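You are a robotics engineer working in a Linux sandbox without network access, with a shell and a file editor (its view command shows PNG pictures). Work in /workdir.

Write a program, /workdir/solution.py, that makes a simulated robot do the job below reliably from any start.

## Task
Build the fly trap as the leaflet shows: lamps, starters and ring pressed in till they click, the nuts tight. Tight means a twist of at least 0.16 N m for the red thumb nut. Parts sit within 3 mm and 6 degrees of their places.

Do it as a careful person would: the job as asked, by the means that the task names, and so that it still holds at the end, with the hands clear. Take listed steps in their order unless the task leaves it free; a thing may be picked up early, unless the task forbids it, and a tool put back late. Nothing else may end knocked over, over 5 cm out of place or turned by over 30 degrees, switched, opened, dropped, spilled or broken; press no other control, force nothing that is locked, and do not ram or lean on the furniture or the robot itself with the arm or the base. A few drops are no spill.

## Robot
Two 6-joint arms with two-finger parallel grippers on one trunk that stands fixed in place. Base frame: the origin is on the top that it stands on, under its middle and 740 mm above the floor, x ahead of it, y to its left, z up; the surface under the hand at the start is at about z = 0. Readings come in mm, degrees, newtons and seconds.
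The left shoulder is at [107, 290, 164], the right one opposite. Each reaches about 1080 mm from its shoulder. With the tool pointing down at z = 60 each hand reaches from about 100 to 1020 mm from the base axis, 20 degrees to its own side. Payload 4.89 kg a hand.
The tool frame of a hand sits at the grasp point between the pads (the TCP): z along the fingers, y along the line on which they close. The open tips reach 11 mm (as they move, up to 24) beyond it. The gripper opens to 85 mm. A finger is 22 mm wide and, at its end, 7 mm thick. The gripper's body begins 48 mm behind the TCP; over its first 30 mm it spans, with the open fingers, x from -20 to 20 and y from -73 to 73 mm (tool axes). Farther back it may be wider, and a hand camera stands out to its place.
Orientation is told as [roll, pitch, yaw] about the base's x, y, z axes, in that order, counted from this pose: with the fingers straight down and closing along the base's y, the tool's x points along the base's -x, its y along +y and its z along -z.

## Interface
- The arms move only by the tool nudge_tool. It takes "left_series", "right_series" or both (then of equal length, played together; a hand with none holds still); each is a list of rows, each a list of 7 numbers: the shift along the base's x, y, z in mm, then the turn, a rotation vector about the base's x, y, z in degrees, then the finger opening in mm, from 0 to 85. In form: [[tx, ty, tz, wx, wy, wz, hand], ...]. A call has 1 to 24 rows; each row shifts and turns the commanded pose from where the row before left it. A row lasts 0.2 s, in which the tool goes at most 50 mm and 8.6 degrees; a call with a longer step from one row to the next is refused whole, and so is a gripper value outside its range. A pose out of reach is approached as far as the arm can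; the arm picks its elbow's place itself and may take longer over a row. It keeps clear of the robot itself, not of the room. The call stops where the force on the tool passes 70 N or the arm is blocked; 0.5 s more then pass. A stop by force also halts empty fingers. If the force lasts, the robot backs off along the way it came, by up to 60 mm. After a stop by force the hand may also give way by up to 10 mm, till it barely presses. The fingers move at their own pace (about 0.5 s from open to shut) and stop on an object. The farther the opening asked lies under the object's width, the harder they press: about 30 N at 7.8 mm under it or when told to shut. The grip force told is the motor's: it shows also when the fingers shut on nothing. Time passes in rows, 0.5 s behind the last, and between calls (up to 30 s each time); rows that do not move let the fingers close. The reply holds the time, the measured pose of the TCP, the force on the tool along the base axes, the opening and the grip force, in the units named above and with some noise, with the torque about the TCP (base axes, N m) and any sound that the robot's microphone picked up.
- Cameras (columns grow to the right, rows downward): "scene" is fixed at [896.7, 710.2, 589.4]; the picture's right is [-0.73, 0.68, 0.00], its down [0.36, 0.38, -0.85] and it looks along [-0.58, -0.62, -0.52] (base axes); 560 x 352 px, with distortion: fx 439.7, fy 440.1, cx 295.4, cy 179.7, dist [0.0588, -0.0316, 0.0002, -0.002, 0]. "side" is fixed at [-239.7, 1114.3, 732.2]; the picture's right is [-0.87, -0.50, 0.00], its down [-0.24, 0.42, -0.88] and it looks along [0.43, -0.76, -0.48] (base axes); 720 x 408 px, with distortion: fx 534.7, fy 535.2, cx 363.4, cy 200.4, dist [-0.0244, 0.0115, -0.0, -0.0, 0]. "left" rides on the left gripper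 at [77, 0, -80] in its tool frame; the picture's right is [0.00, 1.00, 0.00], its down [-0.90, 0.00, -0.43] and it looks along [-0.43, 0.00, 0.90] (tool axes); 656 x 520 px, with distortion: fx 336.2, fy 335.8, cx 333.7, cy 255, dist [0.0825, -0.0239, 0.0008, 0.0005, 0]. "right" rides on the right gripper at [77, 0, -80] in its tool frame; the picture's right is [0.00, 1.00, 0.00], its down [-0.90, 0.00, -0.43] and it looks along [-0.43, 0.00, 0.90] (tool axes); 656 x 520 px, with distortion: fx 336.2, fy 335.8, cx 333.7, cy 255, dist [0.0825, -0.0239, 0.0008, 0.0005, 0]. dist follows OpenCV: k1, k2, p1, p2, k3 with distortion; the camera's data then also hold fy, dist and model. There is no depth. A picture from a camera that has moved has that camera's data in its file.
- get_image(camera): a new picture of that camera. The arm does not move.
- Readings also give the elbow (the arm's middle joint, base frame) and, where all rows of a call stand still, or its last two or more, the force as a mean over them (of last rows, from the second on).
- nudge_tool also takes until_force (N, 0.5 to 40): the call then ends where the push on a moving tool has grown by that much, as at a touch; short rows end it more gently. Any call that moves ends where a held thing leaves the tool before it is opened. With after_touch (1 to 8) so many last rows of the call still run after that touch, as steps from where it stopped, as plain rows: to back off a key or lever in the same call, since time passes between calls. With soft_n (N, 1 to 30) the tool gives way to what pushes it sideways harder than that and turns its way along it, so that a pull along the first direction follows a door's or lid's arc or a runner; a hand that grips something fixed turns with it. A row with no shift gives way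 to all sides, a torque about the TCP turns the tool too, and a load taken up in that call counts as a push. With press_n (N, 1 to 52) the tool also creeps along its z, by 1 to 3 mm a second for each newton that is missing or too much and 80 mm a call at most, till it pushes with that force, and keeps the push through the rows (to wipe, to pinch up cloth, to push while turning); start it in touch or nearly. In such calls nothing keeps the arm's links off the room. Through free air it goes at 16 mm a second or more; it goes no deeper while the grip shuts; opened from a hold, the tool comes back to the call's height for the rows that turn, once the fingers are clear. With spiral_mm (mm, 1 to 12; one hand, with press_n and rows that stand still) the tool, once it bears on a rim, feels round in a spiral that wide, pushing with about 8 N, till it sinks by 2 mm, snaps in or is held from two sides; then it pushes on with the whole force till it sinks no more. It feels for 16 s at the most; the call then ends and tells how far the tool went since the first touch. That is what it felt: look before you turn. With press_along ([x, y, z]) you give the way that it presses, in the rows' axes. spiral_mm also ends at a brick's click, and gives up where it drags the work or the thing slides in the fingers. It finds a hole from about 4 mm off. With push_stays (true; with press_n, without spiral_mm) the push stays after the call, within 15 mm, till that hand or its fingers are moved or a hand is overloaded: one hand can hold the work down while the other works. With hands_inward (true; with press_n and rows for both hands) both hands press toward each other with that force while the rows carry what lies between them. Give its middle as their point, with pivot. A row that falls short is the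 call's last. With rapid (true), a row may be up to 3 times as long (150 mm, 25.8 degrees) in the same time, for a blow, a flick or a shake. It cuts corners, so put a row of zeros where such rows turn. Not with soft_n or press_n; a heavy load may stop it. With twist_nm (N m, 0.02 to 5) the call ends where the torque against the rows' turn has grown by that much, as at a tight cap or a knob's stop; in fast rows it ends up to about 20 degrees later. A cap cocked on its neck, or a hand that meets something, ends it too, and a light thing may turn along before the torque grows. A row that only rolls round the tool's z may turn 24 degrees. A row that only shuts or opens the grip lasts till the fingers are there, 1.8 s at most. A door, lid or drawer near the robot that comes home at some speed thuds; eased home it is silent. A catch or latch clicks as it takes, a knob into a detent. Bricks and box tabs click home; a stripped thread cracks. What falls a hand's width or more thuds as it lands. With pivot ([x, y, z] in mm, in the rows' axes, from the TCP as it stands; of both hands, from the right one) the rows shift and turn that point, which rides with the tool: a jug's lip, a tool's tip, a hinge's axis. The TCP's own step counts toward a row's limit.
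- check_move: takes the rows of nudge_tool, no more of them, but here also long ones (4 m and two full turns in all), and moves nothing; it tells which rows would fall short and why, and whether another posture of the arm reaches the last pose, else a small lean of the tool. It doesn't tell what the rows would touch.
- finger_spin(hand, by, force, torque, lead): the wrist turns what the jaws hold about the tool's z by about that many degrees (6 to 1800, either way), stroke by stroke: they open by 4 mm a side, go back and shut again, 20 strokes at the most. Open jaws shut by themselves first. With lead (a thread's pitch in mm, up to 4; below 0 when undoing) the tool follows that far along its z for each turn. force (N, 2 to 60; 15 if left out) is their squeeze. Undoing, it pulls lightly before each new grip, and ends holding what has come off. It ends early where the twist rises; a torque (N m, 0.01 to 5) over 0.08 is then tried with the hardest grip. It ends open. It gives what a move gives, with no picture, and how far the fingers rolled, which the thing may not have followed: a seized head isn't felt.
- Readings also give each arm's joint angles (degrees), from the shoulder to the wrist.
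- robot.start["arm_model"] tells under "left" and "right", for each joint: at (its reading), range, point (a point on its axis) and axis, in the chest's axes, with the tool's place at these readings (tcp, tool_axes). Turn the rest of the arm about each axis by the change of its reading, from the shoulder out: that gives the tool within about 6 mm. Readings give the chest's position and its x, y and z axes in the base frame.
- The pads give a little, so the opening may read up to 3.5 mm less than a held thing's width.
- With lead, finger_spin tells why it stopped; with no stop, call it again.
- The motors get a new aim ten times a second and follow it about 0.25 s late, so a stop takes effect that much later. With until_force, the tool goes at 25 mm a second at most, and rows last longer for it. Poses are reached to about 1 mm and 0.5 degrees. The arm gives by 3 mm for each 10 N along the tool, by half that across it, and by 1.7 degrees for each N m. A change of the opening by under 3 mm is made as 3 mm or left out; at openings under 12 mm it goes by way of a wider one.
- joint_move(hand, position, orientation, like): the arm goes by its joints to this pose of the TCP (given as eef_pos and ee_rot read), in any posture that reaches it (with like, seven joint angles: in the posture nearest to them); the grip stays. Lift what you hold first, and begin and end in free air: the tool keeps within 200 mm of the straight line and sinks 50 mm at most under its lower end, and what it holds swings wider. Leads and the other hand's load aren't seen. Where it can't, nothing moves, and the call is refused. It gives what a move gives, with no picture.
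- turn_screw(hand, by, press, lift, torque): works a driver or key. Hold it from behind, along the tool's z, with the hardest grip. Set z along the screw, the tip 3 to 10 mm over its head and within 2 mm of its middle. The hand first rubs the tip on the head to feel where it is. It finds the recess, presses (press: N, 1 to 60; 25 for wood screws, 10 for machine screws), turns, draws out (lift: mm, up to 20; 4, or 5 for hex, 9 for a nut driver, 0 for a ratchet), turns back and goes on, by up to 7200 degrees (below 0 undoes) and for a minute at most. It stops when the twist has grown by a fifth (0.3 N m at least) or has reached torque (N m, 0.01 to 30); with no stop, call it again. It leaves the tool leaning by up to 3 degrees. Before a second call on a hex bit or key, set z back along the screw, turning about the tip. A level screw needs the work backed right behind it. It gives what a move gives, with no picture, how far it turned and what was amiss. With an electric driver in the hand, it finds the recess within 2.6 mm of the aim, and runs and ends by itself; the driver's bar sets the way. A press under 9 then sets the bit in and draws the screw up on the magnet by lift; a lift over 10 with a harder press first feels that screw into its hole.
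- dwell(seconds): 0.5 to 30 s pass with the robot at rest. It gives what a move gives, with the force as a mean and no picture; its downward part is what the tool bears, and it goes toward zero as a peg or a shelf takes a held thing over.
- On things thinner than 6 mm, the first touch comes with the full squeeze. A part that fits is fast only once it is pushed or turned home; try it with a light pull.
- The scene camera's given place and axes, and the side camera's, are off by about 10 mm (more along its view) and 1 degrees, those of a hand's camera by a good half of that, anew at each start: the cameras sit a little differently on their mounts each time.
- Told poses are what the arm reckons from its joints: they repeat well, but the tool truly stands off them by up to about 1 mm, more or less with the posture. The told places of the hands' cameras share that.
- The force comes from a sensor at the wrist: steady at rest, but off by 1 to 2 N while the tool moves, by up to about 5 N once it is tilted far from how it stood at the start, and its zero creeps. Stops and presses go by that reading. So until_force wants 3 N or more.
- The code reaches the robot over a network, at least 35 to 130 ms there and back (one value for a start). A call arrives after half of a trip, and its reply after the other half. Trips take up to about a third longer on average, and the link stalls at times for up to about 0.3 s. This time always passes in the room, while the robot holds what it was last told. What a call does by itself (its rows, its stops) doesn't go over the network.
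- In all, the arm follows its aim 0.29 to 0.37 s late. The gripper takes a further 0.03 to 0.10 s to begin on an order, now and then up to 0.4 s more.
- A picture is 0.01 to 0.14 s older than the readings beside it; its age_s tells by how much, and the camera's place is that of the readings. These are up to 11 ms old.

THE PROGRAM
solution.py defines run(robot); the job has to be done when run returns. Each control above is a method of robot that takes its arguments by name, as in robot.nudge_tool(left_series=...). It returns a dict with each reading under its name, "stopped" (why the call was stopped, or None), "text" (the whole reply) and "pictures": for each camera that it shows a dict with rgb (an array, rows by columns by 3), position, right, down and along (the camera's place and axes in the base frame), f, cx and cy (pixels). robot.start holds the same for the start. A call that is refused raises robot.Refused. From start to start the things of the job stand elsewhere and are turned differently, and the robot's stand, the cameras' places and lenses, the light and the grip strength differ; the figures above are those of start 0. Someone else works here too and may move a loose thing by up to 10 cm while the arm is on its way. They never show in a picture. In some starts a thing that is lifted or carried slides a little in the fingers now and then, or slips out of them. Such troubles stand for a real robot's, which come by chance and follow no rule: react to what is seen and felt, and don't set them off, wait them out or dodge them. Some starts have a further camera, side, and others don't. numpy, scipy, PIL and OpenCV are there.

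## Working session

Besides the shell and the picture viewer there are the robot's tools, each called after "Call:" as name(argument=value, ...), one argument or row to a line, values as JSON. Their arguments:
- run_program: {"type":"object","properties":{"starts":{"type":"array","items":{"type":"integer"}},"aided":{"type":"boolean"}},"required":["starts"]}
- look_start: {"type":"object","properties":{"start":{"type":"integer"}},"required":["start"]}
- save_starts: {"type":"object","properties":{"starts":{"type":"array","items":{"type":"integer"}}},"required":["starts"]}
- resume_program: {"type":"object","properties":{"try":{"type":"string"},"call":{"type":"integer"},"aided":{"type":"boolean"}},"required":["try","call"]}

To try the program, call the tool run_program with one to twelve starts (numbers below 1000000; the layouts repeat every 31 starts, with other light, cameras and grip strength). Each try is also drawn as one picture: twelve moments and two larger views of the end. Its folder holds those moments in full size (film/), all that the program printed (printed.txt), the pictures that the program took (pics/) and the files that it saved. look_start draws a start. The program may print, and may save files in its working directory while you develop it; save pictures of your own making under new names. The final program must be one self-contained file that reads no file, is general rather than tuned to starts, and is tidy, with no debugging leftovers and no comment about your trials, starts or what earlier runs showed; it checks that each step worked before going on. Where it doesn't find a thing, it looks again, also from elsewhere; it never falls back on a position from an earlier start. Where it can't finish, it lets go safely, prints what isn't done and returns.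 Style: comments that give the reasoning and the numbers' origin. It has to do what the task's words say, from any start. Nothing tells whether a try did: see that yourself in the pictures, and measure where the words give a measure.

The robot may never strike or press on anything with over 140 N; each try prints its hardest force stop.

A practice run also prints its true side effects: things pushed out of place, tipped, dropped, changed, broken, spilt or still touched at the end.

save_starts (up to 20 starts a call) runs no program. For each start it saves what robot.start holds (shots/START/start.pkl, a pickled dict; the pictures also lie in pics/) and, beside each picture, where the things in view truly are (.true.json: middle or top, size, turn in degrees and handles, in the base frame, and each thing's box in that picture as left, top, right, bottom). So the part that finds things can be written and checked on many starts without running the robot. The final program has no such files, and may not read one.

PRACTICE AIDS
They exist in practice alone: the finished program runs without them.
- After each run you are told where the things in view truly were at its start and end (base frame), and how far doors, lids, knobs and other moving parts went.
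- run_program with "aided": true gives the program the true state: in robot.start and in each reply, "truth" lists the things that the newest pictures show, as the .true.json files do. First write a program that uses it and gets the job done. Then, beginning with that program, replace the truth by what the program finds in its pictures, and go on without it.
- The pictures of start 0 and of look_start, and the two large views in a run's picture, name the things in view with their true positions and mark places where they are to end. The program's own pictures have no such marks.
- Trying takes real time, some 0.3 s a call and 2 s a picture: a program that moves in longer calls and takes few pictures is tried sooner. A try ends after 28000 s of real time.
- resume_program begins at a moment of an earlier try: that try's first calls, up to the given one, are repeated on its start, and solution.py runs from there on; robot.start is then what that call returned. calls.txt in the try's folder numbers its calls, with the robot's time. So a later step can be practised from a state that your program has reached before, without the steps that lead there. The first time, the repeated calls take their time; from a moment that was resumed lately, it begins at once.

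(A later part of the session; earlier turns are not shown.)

```bash
cd /workdir && wc -l src/*.py && cat src/a_geometry.py src/b_edges.py
```

```text
   137 src/a_geometry.py
   287 src/b_edges.py
   132 src/c_shapes.py
   116 src/d_body.py
   178 src/e_arms.py
   235 src/f_paths.py
   157 src/g_finding.py
   157 src/h_survey.py
   129 src/i_holds.py
   218 src/j_picking.py
    78 src/k_watching.py
   210 src/l_seating.py
   176 src/m_clearing.py
   169 src/n_job.py
  2379 total
import copy
import itertools
import math

import cv2
import numpy as np
from scipy.ndimage import maximum_filter
from scipy.optimize import least_squares
from scipy.spatial.transform import Rotation

# ----------------------------------------------------------------------------
# Poses (4 x 4 matrices, mm and degrees) and boxes
# ----------------------------------------------------------------------------
X, Y, Z = np.eye(3)
inv = np.linalg.inv
norm = np.linalg.norm


def frame(position=(0, 0, 0), axes=None):
    pose = np.eye(4)
    pose[:3, 3] = position
    if axes is not None:
        pose[:3, :3] = axes
    return pose


def shift(x=0.0, y=0.0, z=0.0):
    return frame((x, y, z))


def turn(x=0.0, y=0.0, z=0.0):
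    """Pose turned by this rotation vector."""
    return frame(axes=cv2.Rodrigues(np.radians([x, y, z], dtype=float))[0])


def displaced(values):
    """Pose from three shifts and a rotation vector."""
    return shift(*values[:3]) @ turn(*values[3:6])


def apply(pose, points):
    return np.asarray(points, float) @ pose[:3, :3].T + pose[:3, 3]


def unit(vectors):
    return vectors / np.maximum(norm(vectors, axis=-1, keepdims=True), 1e-9)


def rotation_between(start, end):
    """Rotation vector, in the outer frame, that turns one pose into another."""
    return Rotation.from_matrix(end[:3, :3] @ start[:3, :3].T).as_rotvec(degrees=True)


def heading(vector):
    return math.degrees(math.atan2(vector[1], vector[0]))


def angle_between(a, b):
    return math.degrees(math.acos(np.clip(unit(a) @ unit(b), -1, 1)))


def wrap(angle, period=360.0):
    return (angle + period / 2) % period - period / 2


CORNERS = np.array(list(itertools.product((-1, 1), repeat=3)), float)


class Boxes:
    """Oriented boxes, for both collision and line-of-sight tests."""

    def __init__(self, middles=(), halves=(), axes=None):
        self.middles = np.reshape(middles, (-1, 3)).astype(float)
        self.halves = np.reshape(halves, (-1, 3)).astype(float)
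        self.axes = np.tile(np.eye(3), (len(self), 1, 1)) if axes is None else axes

    @staticmethod
    def spanning(*spans):
        """From (x0, x1, y0, y1, z0, z1) rows."""
        spans = np.reshape(spans, (-1, 3, 2)).astype(float)
        return Boxes(spans.mean(2), abs(spans[..., 1] - spans[..., 0]) / 2)

    def __len__(self):
        return len(self.middles)

    def __add__(self, other):
        return Boxes(np.vstack([self.middles, other.middles]), np.vstack([self.halves, other.halves]),
                     np.vstack([self.axes, other.axes]))

    def __getitem__(self, which):
        return Boxes(self.middles[which], self.halves[which], self.axes[which].reshape(-1, 3, 3))

    def at(self, pose):
        return Boxes(apply(pose, self.middles), self.halves, pose[:3, :3] @ self.axes)

    def grown(self, margin):
        return Boxes(self.middles, np.maximum(self.halves + margin, 0.05), self.axes)

    def corners(self):
        local = CORNERS[None] * self.halves[:, None]
        return (local @ self.axes.transpose(0, 2, 1) + self.middles[:, None]).reshape(-1, 3)

    def local(self, points):
        return (points[None] - self.middles[:, None]) @ self.axes

    def hide(self, eye, points, beyond=1.0):
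        """[box, point]: the box cuts the line of sight (slab test), up to `beyond` times its length."""
        start = self.local(eye[None])
        way = self.local(points) - start
        way = np.where(abs(way) < 1e-9, 1e-9, way)
        one, two = (-self.halves[:, None] - start) / way, (self.halves[:, None] - start) / way
        enter, leave = np.minimum(one, two).max(2), np.maximum(one, two).min(2)
        return (enter < leave) & (enter < beyond) & (leave > 0)

    def gap_to_balls(self, balls):
        """Least distance to balls given as (x, y, z, radius) rows."""
        if not len(self) or not len(balls):
            return math.inf
        outside = abs(self.local(balls[:, :3])) - self.halves[:, None]
        return (norm(np.maximum(outside, 0), axis=2) + np.minimum(outside.max(2), 0) - balls[:, 3]).min()

    def gap(self, other, care=40.0):
        """Least gap to other boxes along the 15 separating axes; at most `care`."""
        if not len(self) or not len(other):
            return care
        i, j = np.nonzero(norm(np.maximum(abs(other.local(self.middles)) - other.halves[:, None], 0), axis=2).T
                          < norm(self.halves, axis=1)[:, None] + care)
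        if not len(i):
            return care
        a, b = self.axes[i].transpose(0, 2, 1), other.axes[j].transpose(0, 2, 1)
        crossed = np.cross(a[:, :, None], b[:, None]).reshape(-1, 9, 3)
        crossed = np.where(norm(crossed, axis=2, keepdims=True) > 1e-3, unit(crossed), a[:, :1])
        tried = np.concatenate([a, b, crossed], axis=1)
        apart = abs(tried @ (self.middles[i] - other.middles[j])[..., None])
        apart -= abs(tried @ self.axes[i]) @ self.halves[i][..., None]
        apart -= abs(tried @ other.axes[j]) @ other.halves[j][..., None]
        return min(care, apart.max(1).min())
# ----------------------------------------------------------------------------
# Shapes and their edges in a picture
# ----------------------------------------------------------------------------
# A tint weighs R, G, B (the table reads 1, 1, 1) so that the inside of an edge scores higher than the
# outside. A fourth entry of 1 accepts an edge of either sense, where the background can be anything.
DARK = (-0.33, -0.34, -0.33, 0)
BRIGHT = (0.33, 0.34, 0.33, 0)
GREY = (0.33, 0.34, 0.33, 1)
GREEN = (-1.0, 1.3, -0.3, 0)
RED = (0.7, -0.7, 0.0, 0)
ORANGE = (0.7, -0.2, -0.5, 0)
YELLOW = (-0.3, 0.8, -0.5, 0)
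BLUE = (-0.8, -0.2, 1.0, 0)


def along_polygon(corners, step):
    """Points about `step` apart on a closed polygon, with the way that it runs there."""
    ways = np.roll(corners, -1, 0) - corners
    lengths = norm(ways, axis=1)
    ends = np.cumsum(lengths)
    count = max(8, int(ends[-1] / step))
    at = (np.arange(count) + 0.5) * ends[-1] / count
    side = np.searchsorted(ends, at)
    tangents = unit(ways[side])
    return corners[side] + tangents * (at - ends[side] + lengths[side])[:, None], tangents


class Hull:
    """The outline of a convex piece. `own` lists the shape's boxes that the piece itself fills."""

    def __init__(self, points, tint, own=()):
        self.points, self.tint, self.own = np.asarray(points, float), tint, own

    def edges(self, eye, step):
        middle = self.points.mean(0)
        ahead = unit(middle - eye)
        right = unit(np.cross(ahead, np.eye(3)[abs(ahead).argmin()]))
        seen = (self.points - eye) @ np.array([right, np.cross(ahead, right), ahead]).T
        if seen[:, 2].min() < 5:
            return np.zeros((3, 0, 3))
        rim = cv2.convexHull((seen[:, :2] / seen[:, 2:] * 1000).astype(np.float32), returnPoints=False).ravel()
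        points, tangents = along_polygon(self.points[rim], step)
        # Stretches that run almost along the line of sight shrink to a dot in the picture.
        normals = np.cross(tangents, unit(points - eye))
        keep = norm(normals, axis=1) > 0.35
        normals = unit(normals) * np.sign(((points - middle) * normals).sum(1))[:, None]
        return points[keep], tangents[keep], normals[keep]


class Tube:
    """Both outlines of a round bar or ring, given points on its middle line."""

    def __init__(self, line, radius, tint, own=()):
        self.line, self.radius, self.tint, self.own = np.asarray(line, float), radius, tint, own

    def edges(self, eye, step):
        tangents = unit(np.gradient(self.line, axis=0))
        normals = np.cross(tangents, unit(self.line - eye))
        keep = norm(normals, axis=1) > 0.2
        keep[np.arange(len(keep)) % max(1, round(step / norm(self.line[1] - self.line[0]))) > 0] = False
        line, tangents, normals = self.line[keep], tangents[keep], unit(normals[keep])
        normals = np.vstack([normals, -normals])
        return np.vstack([line, line]) + normals * self.radius, np.vstack([tangents, tangents]), normals


class Mark:
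    """A closed, flat outline on a face: a hole's rim or a print. It runs anticlockwise as seen from outside."""

    def __init__(self, corners, tint, own=()):
        self.corners, self.tint, self.own = np.asarray(corners, float), tint, own
        self.facing = unit(np.cross(self.corners, np.roll(self.corners, -1, 0)).sum(0))

    def edges(self, eye, step):
        points, tangents = along_polygon(self.corners, step)
        keep = unit(eye - points) @ self.facing > 0.2
        return points[keep], tangents[keep], np.cross(tangents, self.facing)[keep]


def circle(radius, z, x=0.0, y=0.0, count=24):
    angles = np.arange(count) * 2 * math.pi / count
    return np.c_[x + radius * np.cos(angles), y + radius * np.sin(angles), np.full(count, z)]


def rectangle(half_x, half_y, z, x=0.0, y=0.0, radius=0.0):
    arcs = circle(radius, z, count=12)[[[0, 1, 2, 3], [3, 4, 5, 6], [6, 7, 8, 9], [9, 10, 11, 0]]]
    signs = np.array([[1, 1, 0], [-1, 1, 0], [-1, -1, 0], [1, -1, 0]])
    points = arcs + (signs * [half_x - radius, half_y - radius, 0] + [x, y, 0])[:, None]
    return points.reshape(-1, 3) if radius else points[:, 0]


def block(half_x, half_y, z0, z1, radius=0.0, x=0.0, y=0.0):
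    """Corner points of a box whose edges are rounded by `radius`."""
    levels = [(z0, 1.0), (z0 + 0.3 * radius, 0.3), (z0 + radius, 0.0),
              (z1 - radius, 0.0), (z1 - 0.3 * radius, 0.3), (z1, 1.0)] if radius else [(z0, 0), (z1, 0)]
    return np.vstack([rectangle(half_x - k * radius, half_y - k * radius, z, x, y, radius * (1 - k))
                      for z, k in levels])


def lathe(*profile, x=0.0, y=0.0):
    """Points of a round body from (radius, z) pairs."""
    return np.vstack([circle(radius, z, x, y) for radius, z in profile])


def upright(z0, z1, x=0.0, y=0.0):
    return np.linspace((x, y, z0), (x, y, z1), int(z1 - z0) + 1)


class Shape:
    """What a thing looks like (pieces) and the room that it takes (boxes)."""

    def __init__(self, pieces, boxes):
        self.pieces, self.boxes = pieces, boxes

    def edges(self, eye, step):
        """Points, tangents, outward normals and tints of the edges that the shape itself leaves in view."""
        found = []
        for piece in self.pieces:
            points, tangents, normals = piece.edges(eye, step)
            others = self.boxes[[k for k in range(len(self.boxes)) if k not in piece.own]]
            # An outline that has more of the shape right behind it doesn't show the tint's contrast.
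            behind = 1.0 if isinstance(piece, Mark) else 9.0
            keep = ~others.hide(eye, points + 0.7 * normals, behind).any(0)
            found.append(np.c_[points, tangents, normals, np.tile(piece.tint, (len(points), 1))][keep])
        found = np.vstack(found)
        return found[:, :3], found[:, 3:6], found[:, 6:9], found[:, 9:]


class Shot:
    """A hand camera's picture, with colours scaled so that the grey table reads about 1, 1, 1."""

    def __init__(self, picture, eye, tool, opening):
        self.eye, self.tool, self.opening = eye, tool, opening
        self.lens = np.array([[picture["f"], 0, picture["cx"]],
                              [0, picture.get("fy", picture["f"]), picture["cy"]], [0, 0, 1.0]])
        self.distortion = np.array(picture.get("dist", np.zeros(5)), float)
        rgb = picture["rgb"].astype(np.float32)
        some = rgb[::4, ::4].reshape(-1, 3)
        greyish = some[(some.min(1) > 0.62 * some.max(1)) & (some.min(1) > 40)]
        white = np.median(greyish, 0) if len(greyish) > 200 else np.full(3, 90.0)
        self.rgb = cv2.GaussianBlur(rgb / white.astype(np.float32), (0, 0), 0.6)
        self.height, self.width = rgb.shape[:2]

    def pixels(self, seen):
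        """Pixels of points given in the camera's frame (OpenCV's lens model)."""
        depth = np.maximum(seen[..., 2], 1e-3)
        # Beyond a slope of 1.5 a point is far outside the picture, where the polynomial folds back.
        x, y = np.clip(seen[..., 0] / depth, -1.5, 1.5), np.clip(seen[..., 1] / depth, -1.5, 1.5)
        k1, k2, p1, p2, k3 = self.distortion
        r2 = np.minimum(x * x + y * y, 2.0)
        radial = 1 + r2 * (k1 + r2 * (k2 + r2 * k3))
        u = x * radial + 2 * p1 * x * y + p2 * (r2 + 2 * x * x)
        v = y * radial + p1 * (r2 + 2 * y * y) + 2 * p2 * x * y
        return np.stack([u * self.lens[0, 0] + self.lens[0, 2], v * self.lens[1, 1] + self.lens[1, 2]], -1)

    def project(self, points):
        return self.pixels(apply(inv(self.eye), points))

    def rays(self, pixels):
        flat = cv2.undistortPoints(np.reshape(pixels, (-1, 1, 2)).astype(float), self.lens, self.distortion)
        return np.c_[flat.reshape(-1, 2), np.ones(len(flat))] @ self.eye[:3, :3].T

    def on_level(self, pixels, z):
        rays = self.rays(pixels)
        return self.eye[:3, 3] + rays * (z - self.eye[2, 3]) / np.minimum(rays[:, 2:], -1e-3)

    def inside(self, pixels, border):
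        return ((pixels > border) & (pixels < np.array([self.width, self.height]) - 1 - border)).all(-1)

    def colours(self, pixels):
        pixels = pixels.astype(np.float32)
        return cv2.remap(self.rgb, pixels[..., 0], pixels[..., 1], cv2.INTER_CUBIC, borderMode=cv2.BORDER_REPLICATE)


class Trace:
    """A shape's edge points in one shot, each with the edge strength found along its normal."""
    STEP = 0.5    # px between samples along a normal

    def __init__(self, shot, shape, place, blinds, values, reach):
        self.shot, self.place = shot, place
        seen_from = place(values)
        eye = inv(seen_from)[:3, 3]
        spacing = 3.0 * max(norm(shape.boxes.middles.mean(0) - eye), 80.0) / shot.lens[0, 0]
        points, tangents, normals, tints = shape.edges(eye, spacing)
        seen = apply(seen_from, points)
        pixels = shot.pixels(seen)
        keep = shot.inside(pixels, 4) & (seen[:, 2] > 20) & ~blinds.hide(np.zeros(3), seen).any(0)
        self.points, self.start, tints = points[keep], pixels[keep], tints[keep]
        along = unit(self.pixels(values, tangents[keep] * 0.1) - self.start)
        outward = self.pixels(values, normals[keep] * 0.1) - self.start
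        self.normals = unit(outward - along * (outward * along).sum(1, keepdims=True))
        self.offsets = np.arange(-reach, reach + 0.01, self.STEP)
        self.strength = np.zeros((len(self.points), len(self.offsets)))
        if len(self.points):
            wider = np.arange(-reach - 1, reach + 1.01, self.STEP)
            spots = self.start[:, None] + self.normals[:, None] * wider[:, None]
            colours = sum(shot.colours(spots + k * along[:, None]) for k in (-1, 0, 1)) / 3
            # In the shade the same edge has less contrast, so it counts up to twice.
            level = (colours * tints[:, None, :3]).sum(2) / np.clip(colours.max(2).max(1, keepdims=True), 0.5, 1)
            fall = level[:, :-4] + level[:, 1:-3] - level[:, 3:-1] - level[:, 4:]
            self.strength = np.where(tints[:, 3:] > 0, abs(fall), fall) / 2

    def pixels(self, values, offsets=0.0):
        return self.shot.pixels(apply(self.place(values), self.points + offsets))

    def moved(self, values):
        """How far each point has moved along its normal since the trace was taken."""
        return ((self.pixels(values) - self.start) * self.normals).sum(1)

    def edges(self, spread):
        """Offset of the likeliest edge for each point, to a fraction of a pixel, and a weight of 0 to 1."""
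        s = self.strength
        peaks = np.zeros(s.shape, bool)
        peaks[:, 1:-1] = (s[:, 1:-1] >= s[:, :-2]) & (s[:, 1:-1] > s[:, 2:])
        merit = np.where(peaks, clearness(s) * np.exp(-0.5 * (self.offsets / spread) ** 2), 0)
        best, rows = np.clip(merit.argmax(1), 1, s.shape[1] - 2), np.arange(len(s))
        before, top, after = s[rows, best - 1], s[rows, best], s[rows, best + 1]
        fraction = np.clip(0.5 * (before - after) / np.minimum(before - 2 * top + after, -1e-6), -0.5, 0.5)
        return self.offsets[best] + fraction * self.STEP, np.where(merit.max(1) > 0, clearness(top), 0)


def clearness(strength):
    """0 for grain (under 0.03 of the table's brightness), rising toward 1 for a plain edge."""
    above = np.maximum(strength - 0.03, 0)
    return above / (above + 0.08)


class Fit:
    """Moves shapes until their edges lie on those in the pictures.

    A job is (shot, shape, place, blinds): place(values) is the shape's pose in the camera's frame, and blinds
    are the boxes, in that frame, that may hide it. `sigma` says how far each value may stray from 0.
    `sweep` maps a few values to (range, step) for a first exhaustive search, which steps over false edges.
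    Of the `count` edge points in view, a `share` ends on an edge; `evidence` adds those up, less the others.
    """
    EDGE_NOISE = 1.0    # px; neighbouring points share their errors, so this is well above one point's scatter

    def __init__(self, jobs, sigma, sweep=None, start=None):
        self.jobs, self.sigma = jobs, np.array(sigma, float)
        self.values = np.zeros(len(sigma)) if start is None else np.array(start, float)
        self.count, self.share, self.shares, self.evidence = 0, 0.0, [0.0] * len(jobs), 0.0
        if sweep:
            self.search(sweep)
        for reach in (4.0, 3.0, 2.0, 2.0):
            self.refine(reach)

    def trace(self, reach):
        return [Trace(*job, self.values, reach) for job in self.jobs]

    def slopes(self, traces):
        here = np.concatenate([t.moved(self.values) for t in traces])
        nudged = [np.concatenate([t.moved(self.values + step) for t in traces])
                  for step in 0.01 * np.eye(len(self.values))]
        return here, (np.array(nudged) - here).T / 0.01

    def search(self, sweep):
        slopes = self.slopes(self.trace(1.0))[1][:, list(sweep)]
        if not len(slopes):
            return
        widest = norm(slopes * [span for span, _ in sweep.values()], axis=1)
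        reach = float(min(40, math.ceil(np.percentile(widest, 90)) + 2))
        merit = clearness(np.vstack([t.strength for t in self.trace(reach)])).astype(np.float32)
        merit = cv2.GaussianBlur(merit, (7, 1), 1.2)
        grid = np.array(list(itertools.product(*[np.linspace(-span, span, 2 * round(span / step) + 1)
                                                 for span, step in sweep.values()])))
        some = np.arange(0, len(merit), 1 + len(merit) // 300)
        columns = np.rint((grid @ slopes[some].T + reach) / Trace.STEP).astype(int)
        scores = merit[some, np.clip(columns, 0, merit.shape[1] - 1)].mean(1)
        scores -= 0.01 * ((grid / [span for span, _ in sweep.values()]) ** 2).sum(1)
        self.values[list(sweep)] += grid[scores.argmax()]

    def refine(self, reach):
        traces = self.trace(reach)
        found = [t.edges(reach / 1.5) for t in traces]
        targets, weights = (np.concatenate(column) for column in zip(*found))
        self.count = len(targets)
        if self.count < 5:
            return
        for _ in range(3):
            here, slopes = self.slopes(traces)
            trust = weights / (1 + ((targets - here) / (reach / 4)) ** 2) ** 2 / self.EDGE_NOISE ** 2
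            stiffness = slopes.T @ (slopes * trust[:, None]) + np.diag(self.sigma ** -2.0)
            self.values += np.linalg.solve(stiffness, slopes.T @ (trust * (targets - here))
                                           - self.values / self.sigma ** 2)
        matched = [(abs(at - t.moved(self.values)) < 1.0) & (weight > 0.25) for t, (at, weight) in zip(traces, found)]
        self.shares = [m.mean() if len(m) else 0.0 for m in matched]
        self.share = np.concatenate(matched).mean()
        self.evidence = (weights * np.concatenate(matched) - 0.25).sum()
```

```bash
cd /workdir && cat src/c_shapes.py src/d_body.py
```

```text
# ----------------------------------------------------------------------------
# The kit. All sizes were measured on it with the calibrated hand cameras.
# Each part's frame has z up as it stands in the trap, and the origin under its middle.
# The base's x points from the tray's opening to the card, its y along the long side.
# ----------------------------------------------------------------------------
DECK = 45.0
ROD_TOP = 170.0
RODS = [(x, y) for x in (53.0, -53.0) for y in (93.0, -93.0)]
SOCKET_X, LAMP_Y, STARTER_Y, SLOT_X = -8.0, 26.8, 66.0, 27.9
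WOOD = (0.6, 0.0, -0.6, 0)


def base_shape():
    marks = [rectangle(8.8, 3.0, DECK, -34.0, (k - 3.5) * 11.73, 2.9) for k in range(8)]    # vents
    marks += [rectangle(7.05, 8.95, DECK, SOCKET_X, y) for y in (LAMP_Y, -LAMP_Y)]
    marks += [circle(11.5, DECK, SOCKET_X, y) for y in (STARTER_Y, -STARTER_Y)]
    marks += [rectangle(10.4, 10.4, DECK, x, y) for x, y in RODS]
    marks += [rectangle(1.5, 65.7, DECK, SLOT_X)]
    pieces = [Mark(mark, DARK, [0]) for mark in marks] + [Hull(block(70, 110, 27, DECK, 2), BRIGHT, [0])]
    pieces += [Hull(lathe((3, ROD_TOP - 14), (3, ROD_TOP), x=x, y=y), GREY, range(5)) for x, y in RODS]
    rods = [(x - 3, x + 3, y - 3, y + 3, DECK, ROD_TOP) for x, y in RODS]
    return Shape(pieces, Boxes.spanning((-70, 70, -110, 110, 0, DECK), *rods))


def tray_shape():
    box = np.vstack([rectangle(39.2, 43.8, 0.3, radius=4), rectangle(40, 45.1, 17, radius=4)])
    return Shape([Hull(box, ORANGE, [0]), Hull(block(12.8, 6.7, 0.5, 19.7, 1.5, x=-52.8), ORANGE, [1])],
                 Boxes.spanning((-40, 40, -45, 45, 0, 17), (-66, -40, -7, 7, 0, 20)))


def lamp_shape():
    tubes = [Hull(lathe((6, 27.3), (6, 96), (4.2, 100.5), (2.1, 102), y=y), BLUE, [2]) for y in (7.4, -7.4)]
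    return Shape([Hull(block(6.7, 8.6, 0, 9.5, 0.7), GREY, [0]), Hull(block(9.2, 18, 9.5, 27.3, 2.5), GREY, [1])]
                 + tubes, Boxes.spanning((-6.5, 6.5, -8.5, 8.5, 0, 9.5), (-9.5, 9.5, -18, 18, 9.5, 27.3),
                                         (-6, 6, -13.4, 13.4, 27.3, 102)))


def starter_shape():
    return Shape([Hull(lathe((9, 0), (10.55, 1.5), (10.55, 34.5), (9, 36)), GREEN, [0])],
                 Boxes.spanning((-10.5, 10.5, -10.5, 10.5, 0, 36)))


def ring_shape():
    angles = np.radians(np.arange(-50, 231, 4))
    line = np.c_[np.zeros(len(angles)), 13.9 * np.cos(angles), 33 + 13.9 * np.sin(angles)]
    return Shape([Hull(lathe((3.7, 0), (5, 2.5), (5, 13.8)), DARK, [0]),
                  Hull(lathe((8.8, 13.8), (8.8, 18.2)), DARK, [1]), Tube(line, 3.3, DARK, [2])],
                 Boxes.spanning((-5, 5, -5, 5, 0, 13.8), (-8, 8, -8, 8, 13.8, 18.2), (-3.3, 3.3, -16, 16, 19.5, 50)))


def nut_shape():
    bore = (-1.0, 0.0, 0.0, 0)
    return Shape([Hull(lathe((7.5, 0), (11.8, 4), (11.8, 13.9), (10.7, 15)), RED, [0]), Mark(circle(3.3, 15), bore, [0]),
                  Mark(circle(3.3, 0)[::-1], bore, [0])], Boxes.spanning((-11, 11, -11, 11, 0, 15)))


def post_shape():
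    side = np.array([[10, -9.5, 0], [10, -2.65, 0], [6, -2.65, 0], [6, 2.65, 0], [10, 2.65, 0], [10, 9.5, 0]])
    section = np.vstack([apply(turn(z=90 * k), side) for k in range(4)])
    ends = [Mark(section + 112 * Z, GREY, [0]), Mark(circle(3.4, 112), DARK, [0]),
            Mark(section[::-1], GREY, [0]), Mark(circle(3.4, 0)[::-1], DARK, [0])]
    return Shape(ends + [Hull(block(9.9, 9.9, 0, 112), GREY, [0])], Boxes.spanning((-10, 10, -10, 10, 0, 112)))


def panel_shape(thickness, width, height, tint):
    return Shape([Hull(block(thickness / 2, width / 2, 0, height), tint, [0])],
                 Boxes.spanning((-thickness / 2, thickness / 2, -width / 2, width / 2, 0, height)))


def roof_shape():
    pieces = [Hull(block(71.8, 111.8, 0, 4), GREY, [0]), Mark(circle(5.4, 24), DARK, [0, 1])]
    pieces += [Mark(circle(3.5, 4, x, y), DARK, [0]) for x, y in RODS]
    return Shape(pieces, Boxes.spanning((-72, 72, -112, 112, 0, 4), (-22, 22, -60, 60, 4, 24)))


def board_shape(half_x, half_y, height):
    return Shape([Hull(block(half_x, half_y, 0, height, 2), WOOD, [0])],
                 Boxes.spanning((-half_x, half_x, -half_y, half_y, 0, height)))


def easel_shape():
    """The leaflet, 425 x 297 mm, leans back by 30 degrees; its stand fills the room behind.
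    Only its lowest 40 mm are looked for, since the rest smears on a map of the table."""
    lean = shift(-11, 0, 5) @ turn(y=30)
    face = Boxes.spanning((-1, 8, -213, 213, -5, 40), (-1, 60, -213, 213, 40, 298)).at(lean)
    return Shape([Hull(apply(lean, block(0.5, 212.5, 0, 40)), BRIGHT, [0, 2])],
                 face + Boxes.spanning((55, 190, -213, 213, 0, 110)))


SHAPES = {
    "base": base_shape(), "tray": tray_shape(), "lamp": lamp_shape(), "starter": starter_shape(),
    "card": panel_shape(3, 130, 105, YELLOW), "post": post_shape(),
    "wide grille": panel_shape(4, 172, 106, DARK), "narrow grille": panel_shape(4, 92, 106, DARK),
    "roof": roof_shape(), "nut": nut_shape(), "ring": ring_shape(),
    "panel board": board_shape(67.5, 117.6, 22), "post board": board_shape(24.5, 124.4, 17),
    "block": board_shape(19.5, 19.5, 20), "easel": easel_shape(),
}
# The two racks: a board, and where the parts stand in it.
RACKS = {
    "panel rack": [("panel board", shift()), ("card", shift(-18, 0, 6)), ("narrow grille", shift(-54, 61, 6)),
                   ("narrow grille", shift(-54, -61, 6)), ("wide grille", shift(18, 0, 6)),
                   ("wide grille", shift(54, 0, 6))],
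    "post rack": [("post board", shift())] + [("post", shift(0, y, 16)) for y in (2, 38, 74, 110)],
}


def rack_shape(kind, tell_tales):
    """A full rack. The board looks the same turned half round; the tell-tale marks on its load don't."""
    board = SHAPES[RACKS[kind][0][0]]
    return Shape(board.pieces + tell_tales, sum((SHAPES[part].boxes.at(pose) for part, pose in RACKS[kind]), Boxes()))


SHAPES["panel rack"] = rack_shape("panel rack", [Hull(block(1.5, 65, 60, 111, x=-18), YELLOW, range(6))])
SHAPES["post rack"] = rack_shape("post rack", [Mark(rectangle(8, 9, 16, y=y), DARK, [0]) for y in (-35, -95)]
                                 + [Mark(circle(3.4, 128, y=y), DARK, range(5)) for y in (2, 38, 74, 110)])


class Thing:
    """A part or a piece of furniture."""

    def __init__(self, kind, pose, support=None):
        self.kind, self.shape, self.pose = kind, SHAPES[kind], pose
        self.support = support      # the rack that it stands in, or the base once it is built in
        self.rested = pose          # where it last stood or lay
        self.tried = []             # the arms and holds that have been used on it

    def boxes(self):
        return self.shape.boxes.at(self.pose)

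    def middle(self):
        corners = self.shape.boxes.corners()
        return apply(self.pose, (corners.min(0) + corners.max(0)) / 2)
# ----------------------------------------------------------------------------
# The robot's body. Link lengths and joint ranges come from robot.start["arm_model"],
# the gripper's outline from pictures of one hand taken by the other.
# ----------------------------------------------------------------------------
DOWN = np.diag([-1.0, 1.0, -1.0, 1.0])                      # the tool at roll, pitch, yaw 0
MOUNT = shift(77, 0, -80) @ turn(y=-25.5) @ turn(z=90)      # a hand camera's nominal pose in the tool frame
UPPER_ARM, FOREARM, SIDE_STEP, WRIST_LINK, WRIST_TO_TCP = 425.0, 392.0, 134.0, 100.0, 242.0
# A few degrees inside the true ranges. The elbow stops where the wrist comes near the upper arm,
# and the fifth joint stays 25 degrees from its singular ends.
JOINT_LOW = np.array([-165, -90, 10, -60, 25, -170.0])
JOINT_HIGH = np.array([165, 108, 156, 268, 155, 170.0])
# The camera mast between the arms leans back by 13 degrees, and may bear a head.
MAST = (Boxes.spanning((-105, 48, -48, 48, 0, 125), (-200, -40, -70, 70, 760, 900))
        + Boxes.spanning((-22, 22, -22, 22, 0, 760)).at(shift(-5, 0, 110) @ turn(y=-13)))
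TABLE_NEAR, TABLE_FAR, TABLE_WIDTH = -50.0, 750.0, 1300.0


def tip_reach(opening):
    """How far the fingertips stand beyond the TCP: they swing on 57.5 mm links, from 11 mm open to 24 mm shut."""
    return math.sqrt(57.5 ** 2 - (opening / 2 - 5.65) ** 2) - 33.1


def finger_boxes(opening):
    tip, inner = tip_reach(opening), opening / 2
    return Boxes.spanning(*[(-11, 11, s * inner, s * (inner + 13.5), tip - 38, tip) for s in (1, -1)])


def hand_boxes(opening):
    """The gripper behind its fingers: linkage, palm, body, and (last) the camera and the box opposite it."""
    tip, inner = tip_reach(opening), opening / 2
    linkage = [(-19, 19, s * inner, s * (inner + wide), tip - back, tip - front)
               for s in (1, -1) for wide, front, back in ((29, 38, 55), (42, 55, 72))]
    return Boxes.spanning(*linkage, (-20, 20, -73, 73, -100, -48), (-38, 38, -38, 38, -165, -95),
                          (-62, -20, -19, 19, -120, -74), (30, 106, -19, 19, -130, -74))


def pads_shape(opening):
    """The two finger pads as the hand's own camera sees them; their front corners are cut off by 3 mm."""
    tip, inner = tip_reach(opening), opening / 2
    side = [(11, tip - 37.5), (11, tip - 3.5), (10, tip - 1), (7.5, tip)]
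    pads = [Hull([(a * x, s * y, z) for x, z in side for a in (1, -1) for y in (inner, inner + 7)], GREY, [k])
            for k, s in enumerate((1, -1))]
    spans = [(-11, 11, s * inner, s * (inner + 7), tip - 38, tip) for s in (1, -1)]
    spans += [(-10, 10, s * (inner + 7), s * (inner + 14), tip - 38, tip - 3) for s in (1, -1)]
    return Shape(pads, Boxes.spanning(*spans) + hand_boxes(opening)[:4])


def balls_along(start, end, radius):
    count = 2 + int(norm(end - start) / (0.7 * radius))
    return np.c_[np.linspace(start, end, count), np.full(count, radius)]


class Posture:
    """An arm at given joint angles. `sign` is 1 for the left arm and -1 for its mirror image on the right."""

    def __init__(self, sign, joints):
        self.sign, self.joints = sign, np.array(joints, float)
        pan, shoulder, elbow, wrist, bend, roll = self.joints
        swing = turn(z=-sign * pan)
        ahead, inward = swing[:3, 0], -sign * swing[:3, 1]
        pitched = swing @ turn(y=shoulder + elbow - wrist)
        self.tool = pitched @ turn(x=sign * (bend - 90)) @ turn(z=sign * roll) @ DOWN

        def leaning(angle):
            return math.sin(math.radians(angle)) * ahead + math.cos(math.radians(angle)) * Z

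        root = np.array([60.0, 420.0 * sign, 164.0])
        knee = root + UPPER_ARM * leaning(shoulder)
        end = knee + FOREARM * leaning(shoulder + elbow)
        link, point = pitched[:3, 0], self.tool[:3, 2]
        centre = end + SIDE_STEP * inward + WRIST_LINK * link
        self.tool[:3, 3] = centre + WRIST_TO_TCP * point
        # Column, shoulder and upper arm; elbow and forearm; the three wrist housings.
        self.links = [(root - 150 * Z, root + 10 * Z, 66), (root + 40 * inward, root + 145 * inward, 62),
                      (root + 138 * inward, knee + 138 * inward, 52),
                      (knee + 145 * inward, knee + 10 * inward, 60), (knee + 7 * inward, end + 7 * inward, 42),
                      (end - 10 * inward, end + SIDE_STEP * inward, 43),
                      (end + SIDE_STEP * inward - 20 * link, centre, 43), (centre - 20 * point, centre + 90 * point, 43)]

    @staticmethod
    def reaching(sign, tool):
        """The elbow-up posture with the tool at this pose, or None."""
        wrist = tool[:3, 3] - WRIST_TO_TCP * tool[:3, 2] - [60.0, 420.0 * sign, 164.0]
        radius = math.hypot(wrist[0], wrist[1])
        if radius < SIDE_STEP + 25:
            return None
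        swing = heading(wrist) + sign * math.degrees(math.asin(SIDE_STEP / radius))
        rest = turn(z=-swing) @ tool @ DOWN
        pitch = math.atan2(rest[0, 2], rest[2, 2])
        bend = -math.degrees(math.asin(np.clip(rest[1, 2], -1, 1)))
        roll = math.degrees(math.atan2(rest[1, 0], rest[1, 1]))
        out = math.sqrt(radius ** 2 - SIDE_STEP ** 2) - WRIST_LINK * math.cos(pitch)
        up = wrist[2] + WRIST_LINK * math.sin(pitch)
        cosine = (out ** 2 + up ** 2 - UPPER_ARM ** 2 - FOREARM ** 2) / (2 * UPPER_ARM * FOREARM)
        if abs(cosine) >= 1:
            return None
        elbow = math.acos(cosine)
        shoulder = math.atan2(out, up) - math.atan2(FOREARM * math.sin(elbow), UPPER_ARM + FOREARM * cosine)
        joints = np.array([wrap(-sign * swing), *np.degrees([shoulder, elbow, shoulder + elbow - pitch]),
                           90 + sign * bend, sign * roll])
        return Posture(sign, joints) if ((joints > JOINT_LOW) & (joints < JOINT_HIGH)).all() else None

    def balls(self, first=0, last=8):
        return np.vstack([balls_along(*link) for link in self.links[first:last]])

    def boxes(self):
        """The links as boxes, to tell what they hide from a camera."""
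        starts, ends, radii = (np.array(column, float) for column in zip(*self.links))
        along = unit(ends - starts)
        across = unit(np.cross(along, [0.48, 0.6, 0.64]))
        return Boxes((starts + ends) / 2, np.c_[radii, radii, norm(ends - starts, axis=1) / 2 + radii],
                     np.stack([across, np.cross(along, across), along], axis=2))


def ball_gap(one, two):
    return (norm(one[:, None, :3] - two[None, :, :3], axis=2) - one[:, None, 3] - two[None, :, 3]).min()
```

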